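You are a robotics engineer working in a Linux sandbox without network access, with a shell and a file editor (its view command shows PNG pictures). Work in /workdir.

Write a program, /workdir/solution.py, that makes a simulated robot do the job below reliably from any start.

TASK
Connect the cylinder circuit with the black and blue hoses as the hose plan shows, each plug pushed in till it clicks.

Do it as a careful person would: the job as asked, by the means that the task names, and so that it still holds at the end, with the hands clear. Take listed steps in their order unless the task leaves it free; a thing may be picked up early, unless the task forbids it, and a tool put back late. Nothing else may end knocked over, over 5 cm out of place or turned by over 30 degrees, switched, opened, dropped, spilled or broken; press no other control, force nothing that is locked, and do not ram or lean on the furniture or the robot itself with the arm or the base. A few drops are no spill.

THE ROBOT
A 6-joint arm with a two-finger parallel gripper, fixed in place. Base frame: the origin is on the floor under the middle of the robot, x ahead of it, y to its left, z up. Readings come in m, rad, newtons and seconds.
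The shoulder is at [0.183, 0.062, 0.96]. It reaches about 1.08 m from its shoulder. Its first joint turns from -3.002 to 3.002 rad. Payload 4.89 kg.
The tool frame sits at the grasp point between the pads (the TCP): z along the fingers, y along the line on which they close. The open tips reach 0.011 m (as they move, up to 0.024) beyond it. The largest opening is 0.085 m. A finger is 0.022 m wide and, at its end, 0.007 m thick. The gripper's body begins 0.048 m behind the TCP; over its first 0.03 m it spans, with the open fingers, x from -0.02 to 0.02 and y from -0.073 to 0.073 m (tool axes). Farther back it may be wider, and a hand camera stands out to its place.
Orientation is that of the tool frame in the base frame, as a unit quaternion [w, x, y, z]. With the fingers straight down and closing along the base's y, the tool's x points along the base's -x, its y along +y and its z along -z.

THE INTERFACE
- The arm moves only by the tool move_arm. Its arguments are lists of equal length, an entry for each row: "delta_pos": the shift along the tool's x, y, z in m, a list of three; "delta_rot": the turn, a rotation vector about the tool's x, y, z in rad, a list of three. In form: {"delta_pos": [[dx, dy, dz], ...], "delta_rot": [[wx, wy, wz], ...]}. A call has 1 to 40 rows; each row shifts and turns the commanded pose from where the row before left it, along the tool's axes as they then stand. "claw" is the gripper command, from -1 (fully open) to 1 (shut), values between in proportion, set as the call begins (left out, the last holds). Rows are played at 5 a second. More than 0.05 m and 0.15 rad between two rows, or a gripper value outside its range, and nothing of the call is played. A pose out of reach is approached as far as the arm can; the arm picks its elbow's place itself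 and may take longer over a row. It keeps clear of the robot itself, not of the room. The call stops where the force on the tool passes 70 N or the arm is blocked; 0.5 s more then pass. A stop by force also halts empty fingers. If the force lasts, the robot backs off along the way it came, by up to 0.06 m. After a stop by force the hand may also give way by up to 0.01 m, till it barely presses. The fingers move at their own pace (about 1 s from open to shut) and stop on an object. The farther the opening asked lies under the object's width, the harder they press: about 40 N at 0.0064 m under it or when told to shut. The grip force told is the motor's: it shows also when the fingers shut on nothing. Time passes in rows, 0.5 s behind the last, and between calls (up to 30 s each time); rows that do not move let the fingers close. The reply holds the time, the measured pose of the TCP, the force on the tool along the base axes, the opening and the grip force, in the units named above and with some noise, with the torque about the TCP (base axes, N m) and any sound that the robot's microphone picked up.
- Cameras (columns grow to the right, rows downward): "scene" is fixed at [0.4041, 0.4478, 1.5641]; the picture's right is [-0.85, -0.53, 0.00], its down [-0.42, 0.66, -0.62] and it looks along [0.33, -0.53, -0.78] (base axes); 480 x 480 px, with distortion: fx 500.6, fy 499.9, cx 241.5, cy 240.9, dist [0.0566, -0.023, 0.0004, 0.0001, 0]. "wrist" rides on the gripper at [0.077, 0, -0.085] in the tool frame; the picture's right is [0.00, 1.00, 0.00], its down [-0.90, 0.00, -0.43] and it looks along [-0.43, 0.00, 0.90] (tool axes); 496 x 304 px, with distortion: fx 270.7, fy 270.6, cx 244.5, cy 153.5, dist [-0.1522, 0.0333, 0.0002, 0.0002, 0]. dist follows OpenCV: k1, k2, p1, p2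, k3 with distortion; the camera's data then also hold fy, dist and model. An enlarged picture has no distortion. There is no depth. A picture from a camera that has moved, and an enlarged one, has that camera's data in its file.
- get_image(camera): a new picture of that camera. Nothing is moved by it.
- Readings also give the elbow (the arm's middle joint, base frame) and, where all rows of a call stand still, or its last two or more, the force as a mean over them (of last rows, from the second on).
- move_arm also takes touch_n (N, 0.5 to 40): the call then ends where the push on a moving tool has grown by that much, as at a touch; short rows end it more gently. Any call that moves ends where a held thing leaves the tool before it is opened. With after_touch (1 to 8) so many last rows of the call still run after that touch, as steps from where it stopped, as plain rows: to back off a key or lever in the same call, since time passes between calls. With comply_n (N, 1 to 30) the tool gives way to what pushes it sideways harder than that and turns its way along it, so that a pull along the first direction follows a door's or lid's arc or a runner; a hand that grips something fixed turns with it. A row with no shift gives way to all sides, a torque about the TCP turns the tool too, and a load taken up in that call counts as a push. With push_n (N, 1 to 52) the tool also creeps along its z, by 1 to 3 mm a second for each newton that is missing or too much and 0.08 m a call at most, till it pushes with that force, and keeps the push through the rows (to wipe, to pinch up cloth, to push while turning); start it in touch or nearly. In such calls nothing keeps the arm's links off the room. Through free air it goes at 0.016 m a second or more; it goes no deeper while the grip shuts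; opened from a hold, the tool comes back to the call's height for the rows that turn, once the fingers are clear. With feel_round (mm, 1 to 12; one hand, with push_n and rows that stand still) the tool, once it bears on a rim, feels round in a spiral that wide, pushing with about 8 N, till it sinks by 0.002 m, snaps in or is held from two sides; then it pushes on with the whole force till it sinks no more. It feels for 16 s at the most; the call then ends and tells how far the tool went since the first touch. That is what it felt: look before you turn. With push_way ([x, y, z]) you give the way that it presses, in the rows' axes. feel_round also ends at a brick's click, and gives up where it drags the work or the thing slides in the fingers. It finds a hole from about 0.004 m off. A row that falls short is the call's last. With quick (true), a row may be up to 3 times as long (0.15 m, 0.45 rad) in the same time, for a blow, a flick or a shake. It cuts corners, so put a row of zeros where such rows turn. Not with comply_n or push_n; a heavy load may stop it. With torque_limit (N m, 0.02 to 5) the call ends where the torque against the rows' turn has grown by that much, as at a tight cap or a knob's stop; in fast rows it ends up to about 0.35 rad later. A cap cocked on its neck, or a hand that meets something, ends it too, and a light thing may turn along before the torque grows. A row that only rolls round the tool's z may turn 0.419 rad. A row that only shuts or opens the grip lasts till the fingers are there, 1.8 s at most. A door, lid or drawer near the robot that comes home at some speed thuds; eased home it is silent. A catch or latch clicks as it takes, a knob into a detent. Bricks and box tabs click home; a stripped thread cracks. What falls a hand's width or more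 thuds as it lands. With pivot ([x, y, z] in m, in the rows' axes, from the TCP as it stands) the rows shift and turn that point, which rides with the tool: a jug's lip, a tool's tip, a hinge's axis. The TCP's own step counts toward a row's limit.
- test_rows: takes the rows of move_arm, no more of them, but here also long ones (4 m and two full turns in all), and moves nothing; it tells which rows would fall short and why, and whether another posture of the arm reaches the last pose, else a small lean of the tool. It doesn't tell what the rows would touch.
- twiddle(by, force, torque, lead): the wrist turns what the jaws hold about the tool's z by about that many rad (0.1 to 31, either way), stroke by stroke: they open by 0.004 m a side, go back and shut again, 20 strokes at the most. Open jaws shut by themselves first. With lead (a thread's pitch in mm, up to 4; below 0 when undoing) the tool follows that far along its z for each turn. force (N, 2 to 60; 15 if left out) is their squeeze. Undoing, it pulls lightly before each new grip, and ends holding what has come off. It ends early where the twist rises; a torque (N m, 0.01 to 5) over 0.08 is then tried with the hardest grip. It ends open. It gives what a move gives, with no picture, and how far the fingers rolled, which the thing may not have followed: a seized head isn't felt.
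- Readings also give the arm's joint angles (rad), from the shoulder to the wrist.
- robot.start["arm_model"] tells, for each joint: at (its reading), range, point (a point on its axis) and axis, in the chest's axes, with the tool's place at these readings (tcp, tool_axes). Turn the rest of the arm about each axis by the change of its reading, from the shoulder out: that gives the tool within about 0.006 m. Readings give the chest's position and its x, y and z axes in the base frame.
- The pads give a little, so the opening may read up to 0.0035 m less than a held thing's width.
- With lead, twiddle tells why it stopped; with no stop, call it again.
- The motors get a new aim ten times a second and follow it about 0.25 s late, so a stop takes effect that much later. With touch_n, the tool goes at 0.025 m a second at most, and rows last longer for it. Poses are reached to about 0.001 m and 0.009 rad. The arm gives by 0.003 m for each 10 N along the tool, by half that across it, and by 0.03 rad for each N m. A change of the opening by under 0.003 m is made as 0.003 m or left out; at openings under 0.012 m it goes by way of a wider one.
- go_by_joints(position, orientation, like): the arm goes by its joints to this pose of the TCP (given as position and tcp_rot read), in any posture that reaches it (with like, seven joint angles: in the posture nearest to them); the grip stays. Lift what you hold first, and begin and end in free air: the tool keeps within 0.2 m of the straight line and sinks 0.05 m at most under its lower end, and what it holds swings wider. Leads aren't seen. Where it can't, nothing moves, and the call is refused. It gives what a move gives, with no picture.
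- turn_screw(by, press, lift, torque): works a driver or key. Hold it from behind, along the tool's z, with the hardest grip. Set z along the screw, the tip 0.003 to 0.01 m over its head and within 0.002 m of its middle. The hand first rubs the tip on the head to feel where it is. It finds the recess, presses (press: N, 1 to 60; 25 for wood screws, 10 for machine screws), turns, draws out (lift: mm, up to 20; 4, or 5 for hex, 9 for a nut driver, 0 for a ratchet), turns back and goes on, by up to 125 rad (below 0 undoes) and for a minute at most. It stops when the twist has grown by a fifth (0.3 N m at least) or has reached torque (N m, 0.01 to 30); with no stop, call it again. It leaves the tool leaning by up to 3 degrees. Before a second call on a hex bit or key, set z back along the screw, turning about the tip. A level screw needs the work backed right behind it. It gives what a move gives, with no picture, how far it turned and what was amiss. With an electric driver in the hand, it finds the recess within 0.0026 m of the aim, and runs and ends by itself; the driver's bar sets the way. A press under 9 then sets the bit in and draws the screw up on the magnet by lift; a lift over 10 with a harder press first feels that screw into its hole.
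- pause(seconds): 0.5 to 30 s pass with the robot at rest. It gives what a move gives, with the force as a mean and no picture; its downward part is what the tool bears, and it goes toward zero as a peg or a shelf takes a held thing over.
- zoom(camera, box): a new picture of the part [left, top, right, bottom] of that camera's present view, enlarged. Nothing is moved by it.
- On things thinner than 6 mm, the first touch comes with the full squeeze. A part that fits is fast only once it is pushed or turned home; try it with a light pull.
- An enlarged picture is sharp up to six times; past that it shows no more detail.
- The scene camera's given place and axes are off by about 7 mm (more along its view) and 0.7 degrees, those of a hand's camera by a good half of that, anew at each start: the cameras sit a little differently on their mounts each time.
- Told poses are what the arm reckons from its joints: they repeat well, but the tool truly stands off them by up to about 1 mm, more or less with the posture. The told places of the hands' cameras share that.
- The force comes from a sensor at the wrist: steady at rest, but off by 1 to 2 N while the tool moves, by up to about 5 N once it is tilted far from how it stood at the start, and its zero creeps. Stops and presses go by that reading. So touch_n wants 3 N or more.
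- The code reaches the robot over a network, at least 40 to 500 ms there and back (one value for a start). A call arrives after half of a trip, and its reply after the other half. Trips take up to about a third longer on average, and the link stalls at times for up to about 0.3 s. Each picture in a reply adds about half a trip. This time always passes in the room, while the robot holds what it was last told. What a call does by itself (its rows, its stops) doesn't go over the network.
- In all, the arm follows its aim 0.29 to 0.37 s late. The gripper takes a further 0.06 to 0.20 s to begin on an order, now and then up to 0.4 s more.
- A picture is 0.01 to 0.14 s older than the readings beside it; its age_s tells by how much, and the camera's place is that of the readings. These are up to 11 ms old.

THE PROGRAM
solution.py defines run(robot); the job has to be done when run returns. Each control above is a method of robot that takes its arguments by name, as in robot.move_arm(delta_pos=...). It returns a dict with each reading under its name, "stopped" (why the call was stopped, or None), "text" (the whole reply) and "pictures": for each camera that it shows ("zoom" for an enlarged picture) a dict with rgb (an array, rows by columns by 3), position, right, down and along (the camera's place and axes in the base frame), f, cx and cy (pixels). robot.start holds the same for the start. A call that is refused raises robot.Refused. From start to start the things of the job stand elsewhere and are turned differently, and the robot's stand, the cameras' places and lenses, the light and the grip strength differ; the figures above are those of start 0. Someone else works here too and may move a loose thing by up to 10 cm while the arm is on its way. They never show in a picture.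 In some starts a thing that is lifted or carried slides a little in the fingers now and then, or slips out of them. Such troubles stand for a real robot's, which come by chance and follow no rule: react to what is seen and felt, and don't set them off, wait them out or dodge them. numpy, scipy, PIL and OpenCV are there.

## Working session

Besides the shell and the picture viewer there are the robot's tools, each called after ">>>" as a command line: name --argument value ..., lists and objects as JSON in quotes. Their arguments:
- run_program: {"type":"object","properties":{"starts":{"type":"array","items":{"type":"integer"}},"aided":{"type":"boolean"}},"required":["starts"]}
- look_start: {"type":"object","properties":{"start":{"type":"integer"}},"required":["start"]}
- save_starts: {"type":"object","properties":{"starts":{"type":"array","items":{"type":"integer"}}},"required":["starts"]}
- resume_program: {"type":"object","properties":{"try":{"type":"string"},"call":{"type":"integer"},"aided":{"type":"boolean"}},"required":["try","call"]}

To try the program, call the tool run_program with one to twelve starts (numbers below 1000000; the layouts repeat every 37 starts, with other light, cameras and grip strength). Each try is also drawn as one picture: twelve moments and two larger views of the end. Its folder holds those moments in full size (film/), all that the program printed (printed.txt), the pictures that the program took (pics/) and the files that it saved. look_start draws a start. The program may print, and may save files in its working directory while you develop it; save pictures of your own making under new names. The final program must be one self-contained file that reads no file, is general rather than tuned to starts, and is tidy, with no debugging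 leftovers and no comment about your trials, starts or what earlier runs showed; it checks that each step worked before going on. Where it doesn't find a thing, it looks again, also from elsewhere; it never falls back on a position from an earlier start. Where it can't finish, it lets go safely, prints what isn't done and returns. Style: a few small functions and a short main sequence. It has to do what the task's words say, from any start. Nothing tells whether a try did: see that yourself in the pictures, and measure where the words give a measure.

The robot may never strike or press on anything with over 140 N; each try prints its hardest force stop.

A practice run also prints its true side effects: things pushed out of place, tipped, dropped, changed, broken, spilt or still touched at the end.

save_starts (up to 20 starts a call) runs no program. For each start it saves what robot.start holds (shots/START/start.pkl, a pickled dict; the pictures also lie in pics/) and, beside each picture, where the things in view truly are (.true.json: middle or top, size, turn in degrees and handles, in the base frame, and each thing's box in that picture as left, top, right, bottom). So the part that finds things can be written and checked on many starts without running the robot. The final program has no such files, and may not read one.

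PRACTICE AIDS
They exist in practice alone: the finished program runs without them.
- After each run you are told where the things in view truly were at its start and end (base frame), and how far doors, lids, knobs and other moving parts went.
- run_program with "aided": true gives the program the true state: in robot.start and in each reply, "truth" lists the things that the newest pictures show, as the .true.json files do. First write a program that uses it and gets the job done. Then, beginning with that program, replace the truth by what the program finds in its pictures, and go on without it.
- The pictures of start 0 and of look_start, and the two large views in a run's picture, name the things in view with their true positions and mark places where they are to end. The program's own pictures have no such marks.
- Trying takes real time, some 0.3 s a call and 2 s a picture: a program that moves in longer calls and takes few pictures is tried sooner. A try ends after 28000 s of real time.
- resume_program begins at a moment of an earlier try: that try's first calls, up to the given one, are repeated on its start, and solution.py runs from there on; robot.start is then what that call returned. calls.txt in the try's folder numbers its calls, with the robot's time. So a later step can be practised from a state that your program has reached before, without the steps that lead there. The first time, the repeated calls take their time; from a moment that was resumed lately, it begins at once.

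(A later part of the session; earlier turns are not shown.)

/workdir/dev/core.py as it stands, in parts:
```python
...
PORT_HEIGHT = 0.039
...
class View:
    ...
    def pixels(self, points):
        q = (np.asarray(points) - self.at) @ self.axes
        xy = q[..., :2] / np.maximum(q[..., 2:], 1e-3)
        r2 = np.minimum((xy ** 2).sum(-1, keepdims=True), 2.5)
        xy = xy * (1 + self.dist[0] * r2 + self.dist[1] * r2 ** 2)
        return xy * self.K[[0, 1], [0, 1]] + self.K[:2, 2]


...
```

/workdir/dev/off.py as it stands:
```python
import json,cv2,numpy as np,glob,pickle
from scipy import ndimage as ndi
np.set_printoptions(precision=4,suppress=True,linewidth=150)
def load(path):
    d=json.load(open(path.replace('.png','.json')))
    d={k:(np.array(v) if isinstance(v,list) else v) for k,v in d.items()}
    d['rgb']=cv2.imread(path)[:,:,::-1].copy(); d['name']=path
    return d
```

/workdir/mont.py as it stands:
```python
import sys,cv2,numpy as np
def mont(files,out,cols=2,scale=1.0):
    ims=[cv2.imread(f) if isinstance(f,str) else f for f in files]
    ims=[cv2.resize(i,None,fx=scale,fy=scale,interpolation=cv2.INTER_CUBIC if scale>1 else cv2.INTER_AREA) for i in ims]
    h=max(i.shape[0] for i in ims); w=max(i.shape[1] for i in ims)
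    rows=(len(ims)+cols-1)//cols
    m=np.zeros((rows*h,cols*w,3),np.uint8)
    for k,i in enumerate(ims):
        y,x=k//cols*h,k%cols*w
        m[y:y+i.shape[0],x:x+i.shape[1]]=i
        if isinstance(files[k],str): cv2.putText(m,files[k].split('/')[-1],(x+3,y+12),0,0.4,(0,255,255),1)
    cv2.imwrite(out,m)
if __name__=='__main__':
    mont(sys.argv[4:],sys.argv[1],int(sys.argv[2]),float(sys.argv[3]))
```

View /workdir/pics/a.png

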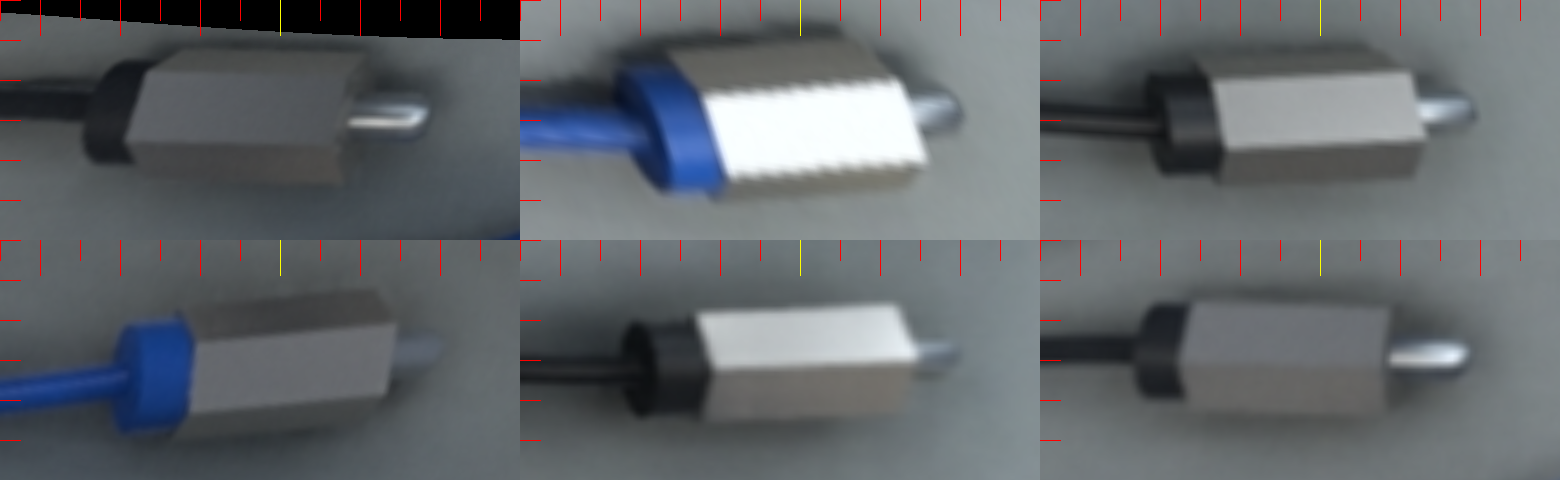

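View /workdir/pics/b.png

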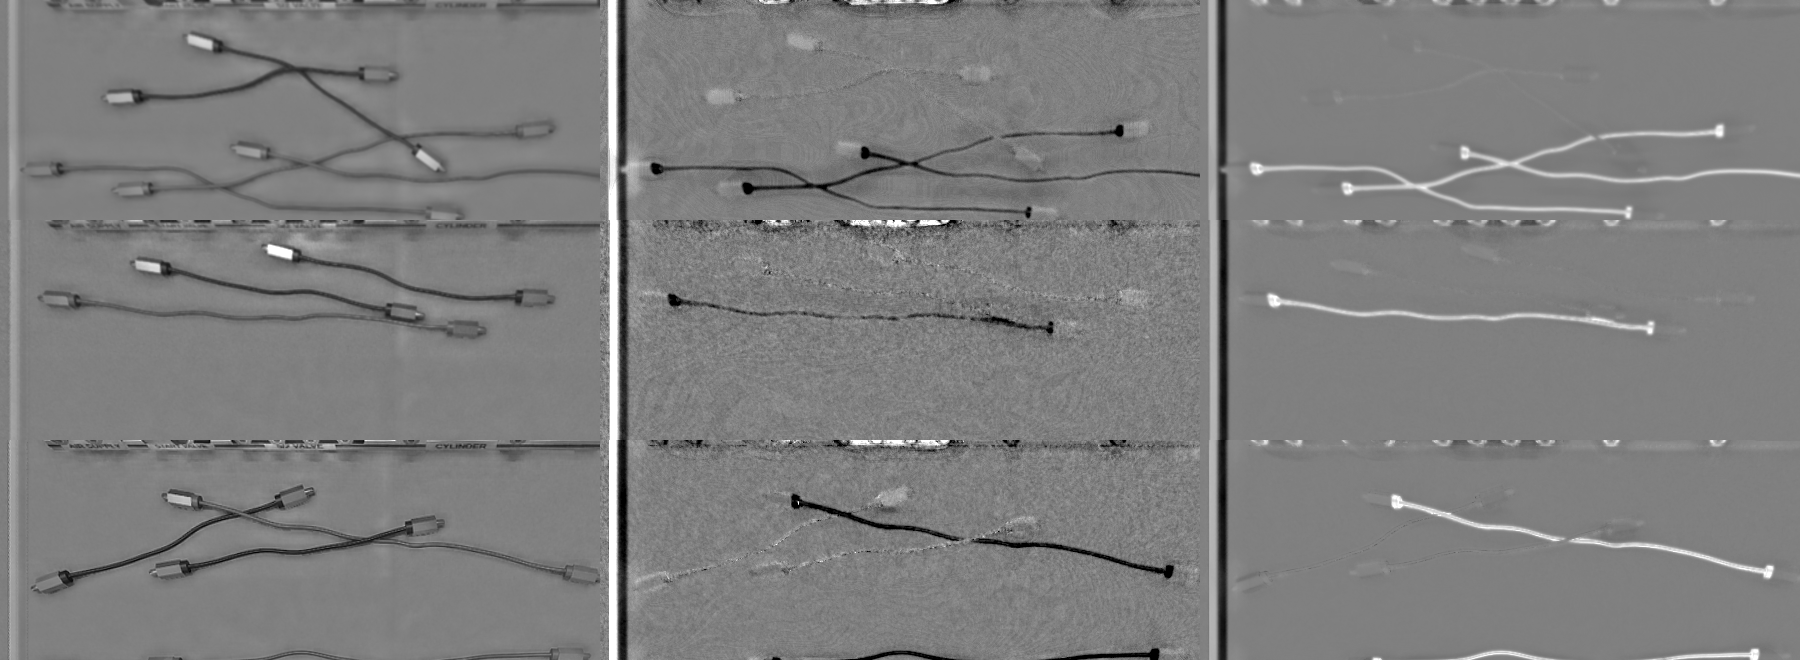

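```bash
cd /workdir/dev; cat > see.py <<'E'
from core import *
HOSE_LENGTH = {"black": 0.220, "blue": 0.370}
AXIS_HEIGHT = 0.0065


def patch(u0, u1, v0, v1):
    u, v = np.meshgrid(np.arange(u0, u1 + 0.1), np.arange(v0, v1 + 0.1))
    return np.unique(np.r_[u + 1j * v, u - 1j * v]) / 1000


PLUG_INK = [(patch(-20, -15, 3, 5), 0.9), (patch(-20, -15, 0, 2), 0.4), (patch(-34, -21, 0, 1), 0.6),
            (patch(-12, -2, 0, 5), -0.6), (patch(-1, 14, 0, 3), -0.5), (patch(-32, -24, 4, 7), -0.5),
            (patch(-20, -15, 8, 10), -0.5)]
PLUG_EDGES = [(patch(-11, 8, 0, 8), 0.8), (patch(-11, 8, 11, 13), -0.3)]


class Map:
    def __init__(self, views, frame, corner, far_corner, cell):
        self.corner, self.cell, self.eye = corner, cell, frame.spot(views[0].at)
        self.eye_height = views[0].at[2] - frame.table
        size = (far_corner - corner) / cell
        self.spots = corner + cell * (np.arange(size.real) + 1j * np.arange(size.imag)[:, None])
        points = frame.point(self.spots, 0.005)
        total, weight = 0.0, 1e-6
        for view in views:
            px = view.pixels(points).astype(np.float32)
            inset = np.minimum(px, np.array(view.rgb.shape[1::-1]) - 1 - px).min(-1).clip(0, 30)[..., None]
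            rgb = cv2.remap(view.rgb, px, None, cv2.INTER_LINEAR) + 3.0
            total += rgb / np.median(rgb[inset[..., 0] > 0], axis=0) * inset
            weight += inset
        rgb = np.where(weight > 1, total / weight, 1).astype(np.float32)
        self.rgb=rgb
        grey = (rgb.mean(-1) * 100).clip(1, 255)
        shade = grey / cv2.medianBlur(grey.astype(np.uint8), int(0.02 / cell) * 2 + 1)
        blue = ((np.log(rgb[..., 2] / rgb[..., 0]) - 0.35) / 0.5).clip(0, 1)
        black = ((0.75 - shade) / 0.3).clip(0, 1) * (1 - ndi.maximum_filter(blue, int(0.003 / cell)))
        slope = ndi.gaussian_gradient_magnitude(np.log(shade), 0.0007 / cell) * 0.001 / cell
        self.ink = {"black": black, "blue": blue}
        self.edges = (slope / 0.05).clip(0, 1)

    def read(self, layer, spots):
        at = (spots - self.corner) / self.cell
        return ndi.map_coordinates(layer, [at.imag, at.real], order=1)

    def likeness(self, colour, spot, way):
        parts = [(self.ink[colour], PLUG_INK), (self.edges, PLUG_EDGES)]
        return sum(weight * self.read(layer, spot[..., None] + way[..., None] * shape).mean(-1)
                   for layer, shapes in parts for shape, weight in shapes)

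    def settle(self, colour, collar, way, reach, swing):
        steps = np.linspace(-1, 1, 5)
        for _ in range(3):
            du, dv, turn = (a.ravel() for a in np.meshgrid(steps, steps, steps))
            collars, ways = collar + reach * (du + 1j * dv), way * np.exp(1j * swing * turn)
            scores = self.likeness(colour, collars + 0.017 * ways, ways)
            collar, way, reach, swing = collars[scores.argmax()], ways[scores.argmax()], reach / 2.5, swing / 2.5
        return scores.max(), collar + 0.017 * way, way

    def plugs(self, colour):
        thick = ndi.gaussian_filter(self.ink[colour], 0.0028 / self.cell)
        collars = self.spots[(thick == ndi.maximum_filter(thick, int(0.005 / self.cell))) & (thick > 0.35)]
        ways = np.exp(1j * np.radians(np.arange(0, 360, 10)))
        found = []
        for collar in collars:
            scores = self.likeness(colour, collar + 0.018 * ways, ways)
            if scores.max() > 0.7:
                found.append(self.settle(colour, collar + 0.001 * ways[scores.argmax()], ways[scores.argmax()], 0.002, 0.15))
        plugs = []
        for p in sorted(found, key=lambda p: -p[0]):
            if all(abs(p[1] - q[1]) > 0.01 for q in plugs):
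                plugs.append(p)
        return plugs


class Frame:
    def __init__(self, rail):
        self.origin, self.table = complex(*rail[:2]), rail[2] - PORT_HEIGHT
        self.turn = np.exp(1j * rail[3])

    def point(self, spot, height):
        flat = self.origin + self.turn * np.asarray(spot)
        return np.stack([flat.real, flat.imag, np.full(flat.shape, self.table + height)], -1)

    def spot(self, point):
        return (complex(*point[:2]) - self.origin) / self.turn
E
cat > t5.py <<'E'
from off import *
from see import *
import sys,time
sys.path.append('..')
from mont import mont
ims=[]
for d in sorted(glob.glob('../runs/009_*')):
    D=pickle.load(open(d+'/data.pkl','rb')); rail=D['rail']; F=Frame(rail)
    vs=[View(load(f),D['mount']) for f in sorted(glob.glob(d+'/pics/*.png'))[-4:]]
    t=time.time()
    M=Map(vs,F,-0.335-0.68j,0.012+0.11j,0.001)
    T=D['truth']; T=T['things'] if isinstance(T,dict) else T
    print(d)
    for c in ('black','blue'):
        tp=[(F.spot(x['centre']),x['yaw']) for x in T if x['name']==c+' hose plug']
        s=''
        for sc,p,w in M.plugs(c):
            q=min(tp,key=lambda q:abs(q[0]-p)); e=(q[0]-p)/w*1000
            s+=f" {sc:.2f}"+(f"({e.real:.0f},{e.imag:.0f},{(np.degrees(np.angle(w))-q[1]+180)%180-90:.0f})" if abs(e)<8 else f"[X {p*1000:.0f}]")
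        print('  ',c,s)
    print(time.time()-t)
    ims.append(np.rot90((np.dstack([M.ink['blue'],M.edges*0.5,M.ink['black']])*255).astype(np.uint8))[:,::-1].copy())
mont(ims,'../pics/a.png',2)
E
python3 t5.py
```

```text
../runs/009_start17
   black  2.01(-0,0,1) 1.94(-1,1,-3) 1.92(-0,-1,-87) 1.65[X -61-191j] 1.65[X -81-303j] 1.51[X -56-163j] 1.37[X -48-149j] 1.34[X -71-254j] 1.33[X -84-325j] 1.32[X -98-219j] 1.30[X -42-120j] 1.25[X -106-49j] 1.24[X -101-155j] 1.20[X -87-160j] 1.20[X -100-30j] 1.20[X -78-110j] 1.18[X -82-178j] 1.14[X -55-120j] 1.14[X -269+60j] 1.13[X -17-675j] 1.13[X -82-193j] 1.13[X -90-92j] 1.12[X -73-232j] 1.11[X -23+98j] 1.11[X -134-675j] 1.08[X -193-675j] 1.08[X -307-674j] 1.07[X -249-675j] 1.05[X -209-675j] 1.05[X -96-675j] 1.04[X -101+98j] 1.03[X -227-675j] 1.02[X -108-76j] 1.00[X -84-675j] 0.99[X 5-676j] 0.84[X -26-213j]
   blue  2.34(-3,1,-88) 2.25(-2,1,-7) 2.23(-3,-0,6) 2.20(-1,-0,-0) 2.15(-1,0,4) 2.02(-2,-0,-2) 1.59[X -52-185j] 1.55[X -83-282j] 1.50[X -210-330j] 1.43[X -213-292j] 1.39[X -85-272j] 1.32[X -61-135j] 1.29[X -117-483j] 1.29[X -109-445j] 1.24[X -68-187j] 1.22[X -92-377j] 1.21[X -68-329j] 1.20[X -207-375j] 1.16[X -204-307j] 1.15[X -188-434j] 1.15[X -84-405j] 1.14[X -205-199j] 1.13[X -82-393j] 1.11[X -88-420j] 1.11[X -205-8j] 1.11[X -203-261j] 1.10[X -191-387j] 1.09[X -222-315j] 1.08[X -207-272j] 1.08[X -205-32j] 1.08[X -221-173j] 1.08[X -207-179j] 1.08[X -220-90j] 1.07[X -221-155j] 1.07[X -195-356j] 1.07[X -219-216j] 1.07[X -63-248j] 1.07[X -67-359j] 1.05[X -62-224j] 1.05[X -189-213j] 1.04[X -189-225j] 1.03[X -207-139j] 1.02[X -206-210j] 1.00[X -200-65j] 0.99[X -217-201j] 0.96[X -209-118j] 0.95[X -213-393j] 0.92[X -210-316j] 0.85[X -189-105j] 0.85[X -217-144j] 0.82[X -186-280j] 0.82[X -226-286j] 0.79[X -189-306j]
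1.5815956592559814
../runs/009_start25
   black  2.29(-0,1,1) 2.15(-1,3,-1) 1.99(-2,-1,2) 1.85(-1,-2,5) 1.21[X -56-241j] 1.19[X -87-108j] 1.18[X -138-675j] 1.17[X -129-321j] 1.16[X -57-228j] 1.14[X -85-121j] 1.14[X -164-674j] 1.14[X -258-674j] 1.14[X -190-674j] 1.14[X -239-674j] 1.13[X -57-675j] 1.13[X -155-171j] 1.11[X -116-675j] 1.10[X -74-170j] 1.10[X -157-159j] 1.10[X -45-233j] 1.08[X -106-674j] 1.08[X -77-159j] 1.08[X -137-302j] 1.08[X -144-217j] 1.08[X -47-216j] 1.08[X -145-273j] 1.08[X -86-675j] 1.08[X -141-287j] 1.08[X -25-675j] 1.07[X -141-238j] 1.06[X -314-671j] 1.02[X -149-152j] 1.02[X -149-251j] 1.02[X -144-203j] 1.01[X -143-190j] 1.01[X -152-236j] 1.00[X -152-225j] 0.92[X -291+68j]
   blue  2.29(-2,1,10) 2.25(-2,1,4) 2.21(-2,1,-89) 2.18(-3,1,0) 2.12(-2,0,8) 1.94(-1,-0,0) 1.72[X -228-201j] 1.57[X -226-258j] 1.16[X -216-539j] 1.14[X -280-2j] 1.10[X -207-451j] 1.08[X -158-420j] 1.07[X -208-441j] 1.07[X -205-471j] 1.06[X -243-278j] 1.06[X -240-133j] 1.05[X -249-71j] 1.05[X -161-122j] 1.04[X -242-259j] 1.03[X -210-430j] 1.03[X -162-279j] 1.03[X -237-299j] 1.03[X -255-130j] 1.03[X -261-66j] 1.03[X -206-290j] 1.02[X -227-315j] 1.01[X -272+10j] 1.01[X -216-409j] 1.01[X -270-36j] 1.00[X -154-349j] 1.00[X -160-90j] 1.00[X -220-281j] 0.99[X -164-337j] 0.99[X -262-56j] 0.99[X -224-358j] 0.97[X -240-165j] 0.97[X -221-369j] 0.96[X -168-196j] 0.95[X -215-296j] 0.95[X -168-184j] 0.94[X -243-190j] 0.94[X -175-244j] 0.93[X -234-354j] 0.93[X -175-232j] 0.93[X -165-261j] 0.93[X -219-185j] 0.91[X -163-358j] 0.91[X -178-168j] 0.85[X -168-295j]
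1.6627826690673828
../runs/009_start26
   black  2.26(-3,2,88) 2.19(-2,2,-4) 1.95(2,-3,1) 1.91[X -47-122j] 1.88(2,-3,5) 1.72[X -54-174j] 1.19[X -55-187j] 1.16[X -78-62j] 1.14[X -79-48j] 1.13[X -32-101j] 1.11[X -108-238j] 1.10[X -43-107j] 1.08[X -156-674j] 1.08[X -283-674j] 1.06[X -48-675j] 1.05[X -67-117j] 1.05[X -226-673j] 1.04[X -71-101j] 1.04[X -91-202j] 1.02[X -83-187j] 1.02[X -268+60j] 1.02[X -44-175j] 1.02[X -98-216j] 0.97[X -74-173j]
   blue  2.20(-3,1,-2) 2.14(-4,1,9) 2.13(-3,0,5) 2.13(-2,-3,9) 2.10(-2,-0,-6) 2.04(-4,-0,-27) 1.84[X -168-294j] 1.63[X -169-224j] 1.54[X -256-434j] 1.11[X -269-477j] 1.11[X -158-324j] 1.09[X -257-260j] 1.07[X -233-484j] 1.06[X -161-314j] 1.06[X -173-197j] 1.03[X -276-370j] 1.02[X -262-321j] 1.00[X -181-206j] 1.00[X -140-409j] 0.98[X -228-470j] 0.98[X -270-380j] 0.96[X -256-240j] 0.95[X -140-394j] 0.95[X -252-217j] 0.94[X -140-379j] 0.93[X -213-392j] 0.92[X -141-360j] 0.91[X -272-338j]
0.9252285957336426
../runs/009_start28
   black  2.17(-2,0,0) 2.12(-2,3,-5) 2.04(0,1,1) 1.52(1,-1,2) 1.26[X -64-510j] 1.24[X -56-482j] 1.23[X -64-381j] 1.22[X -70-325j] 1.19[X -69-414j] 1.18[X -67-344j] 1.16[X -21-84j] 1.15[X -70-397j] 1.15[X -68-479j] 1.13[X -21-66j] 1.13[X -56-392j] 1.13[X -55-347j] 1.13[X -34-674j] 1.12[X -93-674j] 1.11[X -32-29j] 1.11[X -53-361j] 1.10[X -69-425j] 1.09[X -21-45j] 1.08[X -8-159j] 1.08[X -148-674j] 1.08[X -55-372j] 1.08[X -5-674j] 1.07[X -249-674j] 1.07[X -309-672j] 1.06[X -8-172j] 1.04[X -235-674j] 1.04[X -24-130j] 0.99[X -28-109j] 0.98[X -293+84j] 0.91[X -17-674j]
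   blue  2.27(-2,1,5) 2.21(-3,-1,10) 2.19(-2,-1,9) 2.15(-2,0,2) 2.09(-2,1,-0) 1.91(-1,1,3) 1.14[X -185-473j] 1.14[X -187-487j] 1.13[X -275-241j] 1.12[X -277-219j] 1.12[X -277-206j] 1.10[X -260-380j] 1.09[X -252-477j] 1.09[X -285-15j] 1.09[X -257-395j] 1.09[X -155-197j] 1.08[X -255-405j] 1.08[X -253-451j] 1.08[X -270-278j] 1.06[X -264-101j] 1.05[X -165-414j] 1.05[X -255-236j] 1.04[X -227-319j] 1.04[X -263-181j] 1.03[X -264-64j] 1.01[X -275-252j] 1.01[X -166-428j] 1.01[X -264-345j] 1.00[X -243-300j] 1.00[X -246-231j] 1.00[X -268-334j] 1.00[X -257-91j] 1.00[X -271-76j] 0.99[X -177-396j] 0.99[X -234-287j] 0.99[X -231-304j] 0.99[X -274-60j] 0.98[X -173-486j] 0.98[X -162-327j] 0.97[X -238-274j] 0.95[X -159-293j] 0.95[X -150-219j] 0.95[X -252-192j] 0.95[X -252-110j] 0.94[X -272-389j] 0.94[X -174-315j] 0.93[X -262-113j] 0.93[X -165-372j] 0.93[X -273-353j] 0.93[X -156-273j] 0.91[X -265-360j] 0.91[X -164-223j]
1.639770269393921
../runs/009_start31
   black  2.27(-1,2,10) 2.24(-1,1,9) 2.01[X -44-187j] 1.87(1,-2,-80) 1.87[X -57-243j] 1.46(1,-2,-89) 1.28[X -73-155j] 1.28[X -62-277j] 1.27[X -68-175j] 1.26[X -58-264j] 1.22[X -76-139j] 1.16[X -79-126j] 1.10[X -80-114j] 1.08[X -81-94j] 1.08[X -37-675j] 1.06[X -4-675j] 1.05[X -288-674j] 0.97[X -36-158j] 0.92[X -107-290j] 0.90[X -267+60j]
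   blue  2.25(-2,1,-89) 2.22(-3,0,-84) 2.19(-1,-0,5) 2.13(-3,0,-3) 2.11(-2,1,-1) 1.80[X -143-199j] 1.77(-0,2,-5) 1.77[X -170-164j] 1.63[X -143-256j] 1.51[X -159-106j] 1.15[X -159-184j] 1.11[X -161-518j] 1.03[X -106-295j] 1.03[X -118-397j] 1.01[X -159-287j] 1.00[X -147-481j] 0.99[X -158-270j] 0.98[X -146-454j] 0.95[X -151-414j] 0.93[X -184-284j] 0.91[X -196-300j] 0.87[X -139-176j]
0.7224280834197998
../runs/009_start32
   black  2.14(-2,0,3) 1.99(-1,-2,5) 1.96(-0,1,0) 1.94(-1,2,-1) 1.29[X -106-290j] 1.26[X -58-323j] 1.19[X -309-673j] 1.18[X -52-438j] 1.17[X -265-673j] 1.17[X -50-451j] 1.17[X -123-152j] 1.16[X -54-420j] 1.16[X -55-361j] 1.16[X -94-282j] 1.16[X -136-148j] 1.14[X -103-332j] 1.11[X -113-230j] 1.11[X -57-388j] 1.11[X -110-239j] 1.11[X -42-429j] 1.11[X -46-367j] 1.11[X -206-673j] 1.11[X -58-673j] 1.10[X -22-673j] 1.10[X 2-673j] 1.09[X -125-139j] 1.09[X -45-673j] 1.09[X -179-673j] 1.09[X -269+61j] 1.08[X -114-192j] 1.08[X -119-170j] 1.07[X -133-673j] 1.07[X -160-673j] 1.06[X -95-268j] 1.05[X -45-352j] 1.04[X -97-249j] 0.95[X -23+99j] 0.89[X -101+98j] 0.82[X -74-242j]
   blue  2.23(-3,3,1) 2.23(-2,-0,7) 2.20(-3,-0,4) 2.18(-2,1,1) 2.17(-5,-1,9) 1.99(-1,1,3) 1.24[X 3-311j] 1.12[X -73-53j] 1.09[X -167-494j] 1.09[X -239-223j] 1.08[X -173-478j] 1.08[X -5-364j] 1.06[X -194-372j] 1.06[X -55-134j] 1.06[X -6-260j] 1.05[X -181-444j] 1.05[X -66-101j] 1.05[X -187-417j] 1.05[X -176-464j] 1.04[X -184-432j] 1.04[X -254-271j] 1.03[X -276-354j] 1.03[X -228-150j] 1.03[X -210-63j] 1.02[X -26-201j] 1.02[X -195-432j] 1.02[X -193-342j] 1.02[X -205-200j] 1.02[X -203-400j] 1.02[X -194-384j] 1.01[X -189-404j] 1.01[X -250-314j] 1.01[X -253-330j] 1.01[X -244-271j] 1.00[X -190-454j] 1.00[X -190-282j] 1.00[X -50-155j] 1.00[X -248-191j] 0.99[X -207-53j] 0.98[X -193-327j] 0.98[X -241-246j] 0.98[X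 -203-186j] 0.98[X -232-111j] 0.98[X -254-245j] 0.97[X -52-117j] 0.97[X -7-250j] 0.97[X -200-264j] 0.97[X -272-379j] 0.96[X -265-330j] 0.96[X -190-271j] 0.95[X -24-237j] 0.94[X -22-215j] 0.94[X -228-86j] 0.93[X -236-190j] 0.92[X -231-99j] 0.91[X -202-252j] 0.91[X -225-120j] 0.81[X 8-279j]
1.9340229034423828
../runs/009_start5
   black  2.27(-1,0,9) 2.13(-1,-1,5) 2.11(-1,0,-1) 1.98(1,-1,14) 1.26[X -78-315j] 1.22[X -60-366j] 1.22[X -62-381j] 1.19[X -52-164j] 1.18[X -36-291j] 1.17[X -51-151j] 1.15[X -54-335j] 1.15[X -39-105j] 1.14[X -54-176j] 1.14[X -63-392j] 1.13[X -43-115j] 1.13[X -45-128j] 1.12[X -32-129j] 1.11[X -48-140j] 1.11[X -249-675j] 1.11[X -30-265j] 1.10[X -48-322j] 1.10[X -236-675j] 1.10[X -294-675j] 1.10[X -51-246j] 1.10[X -61+101j] 1.09[X -199-675j] 1.09[X -88-353j] 1.09[X -315-669j] 1.08[X -21-275j] 1.07[X -25+98j] 1.06[X -293+83j] 1.06[X -153-675j] 1.05[X -45-237j] 1.05[X -58-196j] 1.02[X -25-286j] 0.99[X -64-675j] 0.96[X -74-257j]
   blue  2.30(-4,0,3) 2.28(-3,-0,7) 2.18(-2,-1,7) 2.10(-1,-0,3) 2.09(-0,-3,9) 2.04(-2,1,2) 1.65[X -72-298j] 1.20[X -246-432j] 1.16[X -248-16j] 1.13[X -83-185j] 1.13[X -68-15j] 1.12[X -263-254j] 1.11[X -254-236j] 1.10[X -78-113j] 1.07[X -268-75j] 1.07[X -235-29j] 1.06[X -256-196j] 1.05[X -248-285j] 1.05[X -253-249j] 1.05[X -269-125j] 1.04[X -282-132j] 1.04[X -241-52j] 1.03[X -244-42j] 1.02[X -231-283j] 1.02[X -82-167j] 1.01[X -233-269j] 1.01[X -221-288j] 1.01[X -251-263j] 1.01[X -250-320j] 1.01[X -269-109j] 1.00[X -270-232j] 1.00[X -228-220j] 1.00[X -72-33j] 1.00[X -66-255j] 1.00[X -235-250j] 1.00[X -273-162j] 1.00[X -238-71j] 0.98[X -240-206j] 0.98[X -277-143j] 0.98[X -225-89j] 0.98[X -65-306j] 0.98[X -223-242j] 0.97[X -69-106j] 0.97[X -238-137j] 0.97[X -230-189j] 0.96[X -224-101j] 0.96[X -223-114j] 0.96[X -220-300j] 0.95[X -233-123j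] 0.95[X -70-131j] 0.94[X -78-81j] 0.92[X -61-271j] 0.92[X -237-338j] 0.91[X -238-327j] 0.89[X -224-392j]
1.6391847133636475
../runs/009_start9
   black  2.11(-2,-2,5) 2.11(-0,-0,5) 2.04(0,1,-1) 1.88(-0,-1,5) 1.29[X -61-143j] 1.28[X -51-200j] 1.27[X -94-48j] 1.25[X -96-33j] 1.22[X -125-246j] 1.22[X -91-62j] 1.21[X -138-405j] 1.21[X -123-343j] 1.20[X -76-120j] 1.18[X -41-160j] 1.17[X -83-100j] 1.16[X -124-357j] 1.15[X -126-427j] 1.15[X -134-327j] 1.15[X -47-139j] 1.14[X -24+98j] 1.14[X -118-186j] 1.13[X -111-675j] 1.13[X -109-288j] 1.12[X -112-308j] 1.12[X -188-675j] 1.11[X -293+83j] 1.10[X -211-675j] 1.10[X -141-675j] 1.10[X -261-675j] 1.08[X -201-675j] 1.07[X -239-675j] 1.06[X -159-675j] 1.06[X -99-675j] 1.04[X -3-675j] 1.04[X -60+88j] 1.04[X -33-675j] 1.03[X -316-669j] 0.85[X -1+81j]
   blue  2.21(-2,0,6) 2.21(-2,-1,7) 2.19(-3,-1,10) 2.15(-3,-0,4) 2.14(-2,1,1) 2.04(-1,-0,5) 1.20[X -234-502j] 1.17[X -226-330j] 1.16[X -272-366j] 1.16[X -231-491j] 1.16[X -214-421j] 1.16[X -289-326j] 1.15[X -290-401j] 1.15[X -285-123j] 1.14[X -225-291j] 1.14[X -237-206j] 1.13[X -226-312j] 1.13[X -222-465j] 1.13[X -237-513j] 1.12[X -225-233j] 1.11[X -284-230j] 1.11[X -213-387j] 1.11[X -276-378j] 1.10[X -215-491j] 1.10[X -298-135j] 1.10[X -201+0j] 1.10[X -273-336j] 1.09[X -300-184j] 1.08[X -166-185j] 1.08[X -295-277j] 1.08[X -195-233j] 1.08[X -227-275j] 1.07[X -218-30j] 1.07[X -278-318j] 1.07[X -224-190j] 1.07[X -217-47j] 1.07[X -303-158j] 1.06[X -212-129j] 1.06[X -210-474j] 1.06[X -210-341j] 1.06[X -207-319j] 1.06[X -196-244j] 1.05[X -202-305j] 1.05[X -205-435j] 1.05[X -215-401j] 1.05[X -173-216j] 1.05[X -190-296j] 1.05[X -202-417j] 1.04[X -278-286j] 1.04[X -227-138j] 1.03[X -203+15j] 1.03[X -205-111j] 1.03[X -195-347j] 1.03[X -200-97j] 1.03[X -187-280j] 1.02[X -190-309j] 1.02[X -282-208j]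 1.02[X -214-141j] 1.02[X -288-315j] 1.02[X -282-262j] 1.00[X -290-286j] 1.00[X -169-200j] 1.00[X -220-107j] 0.93[X -203-81j]
1.8165247440338135
```

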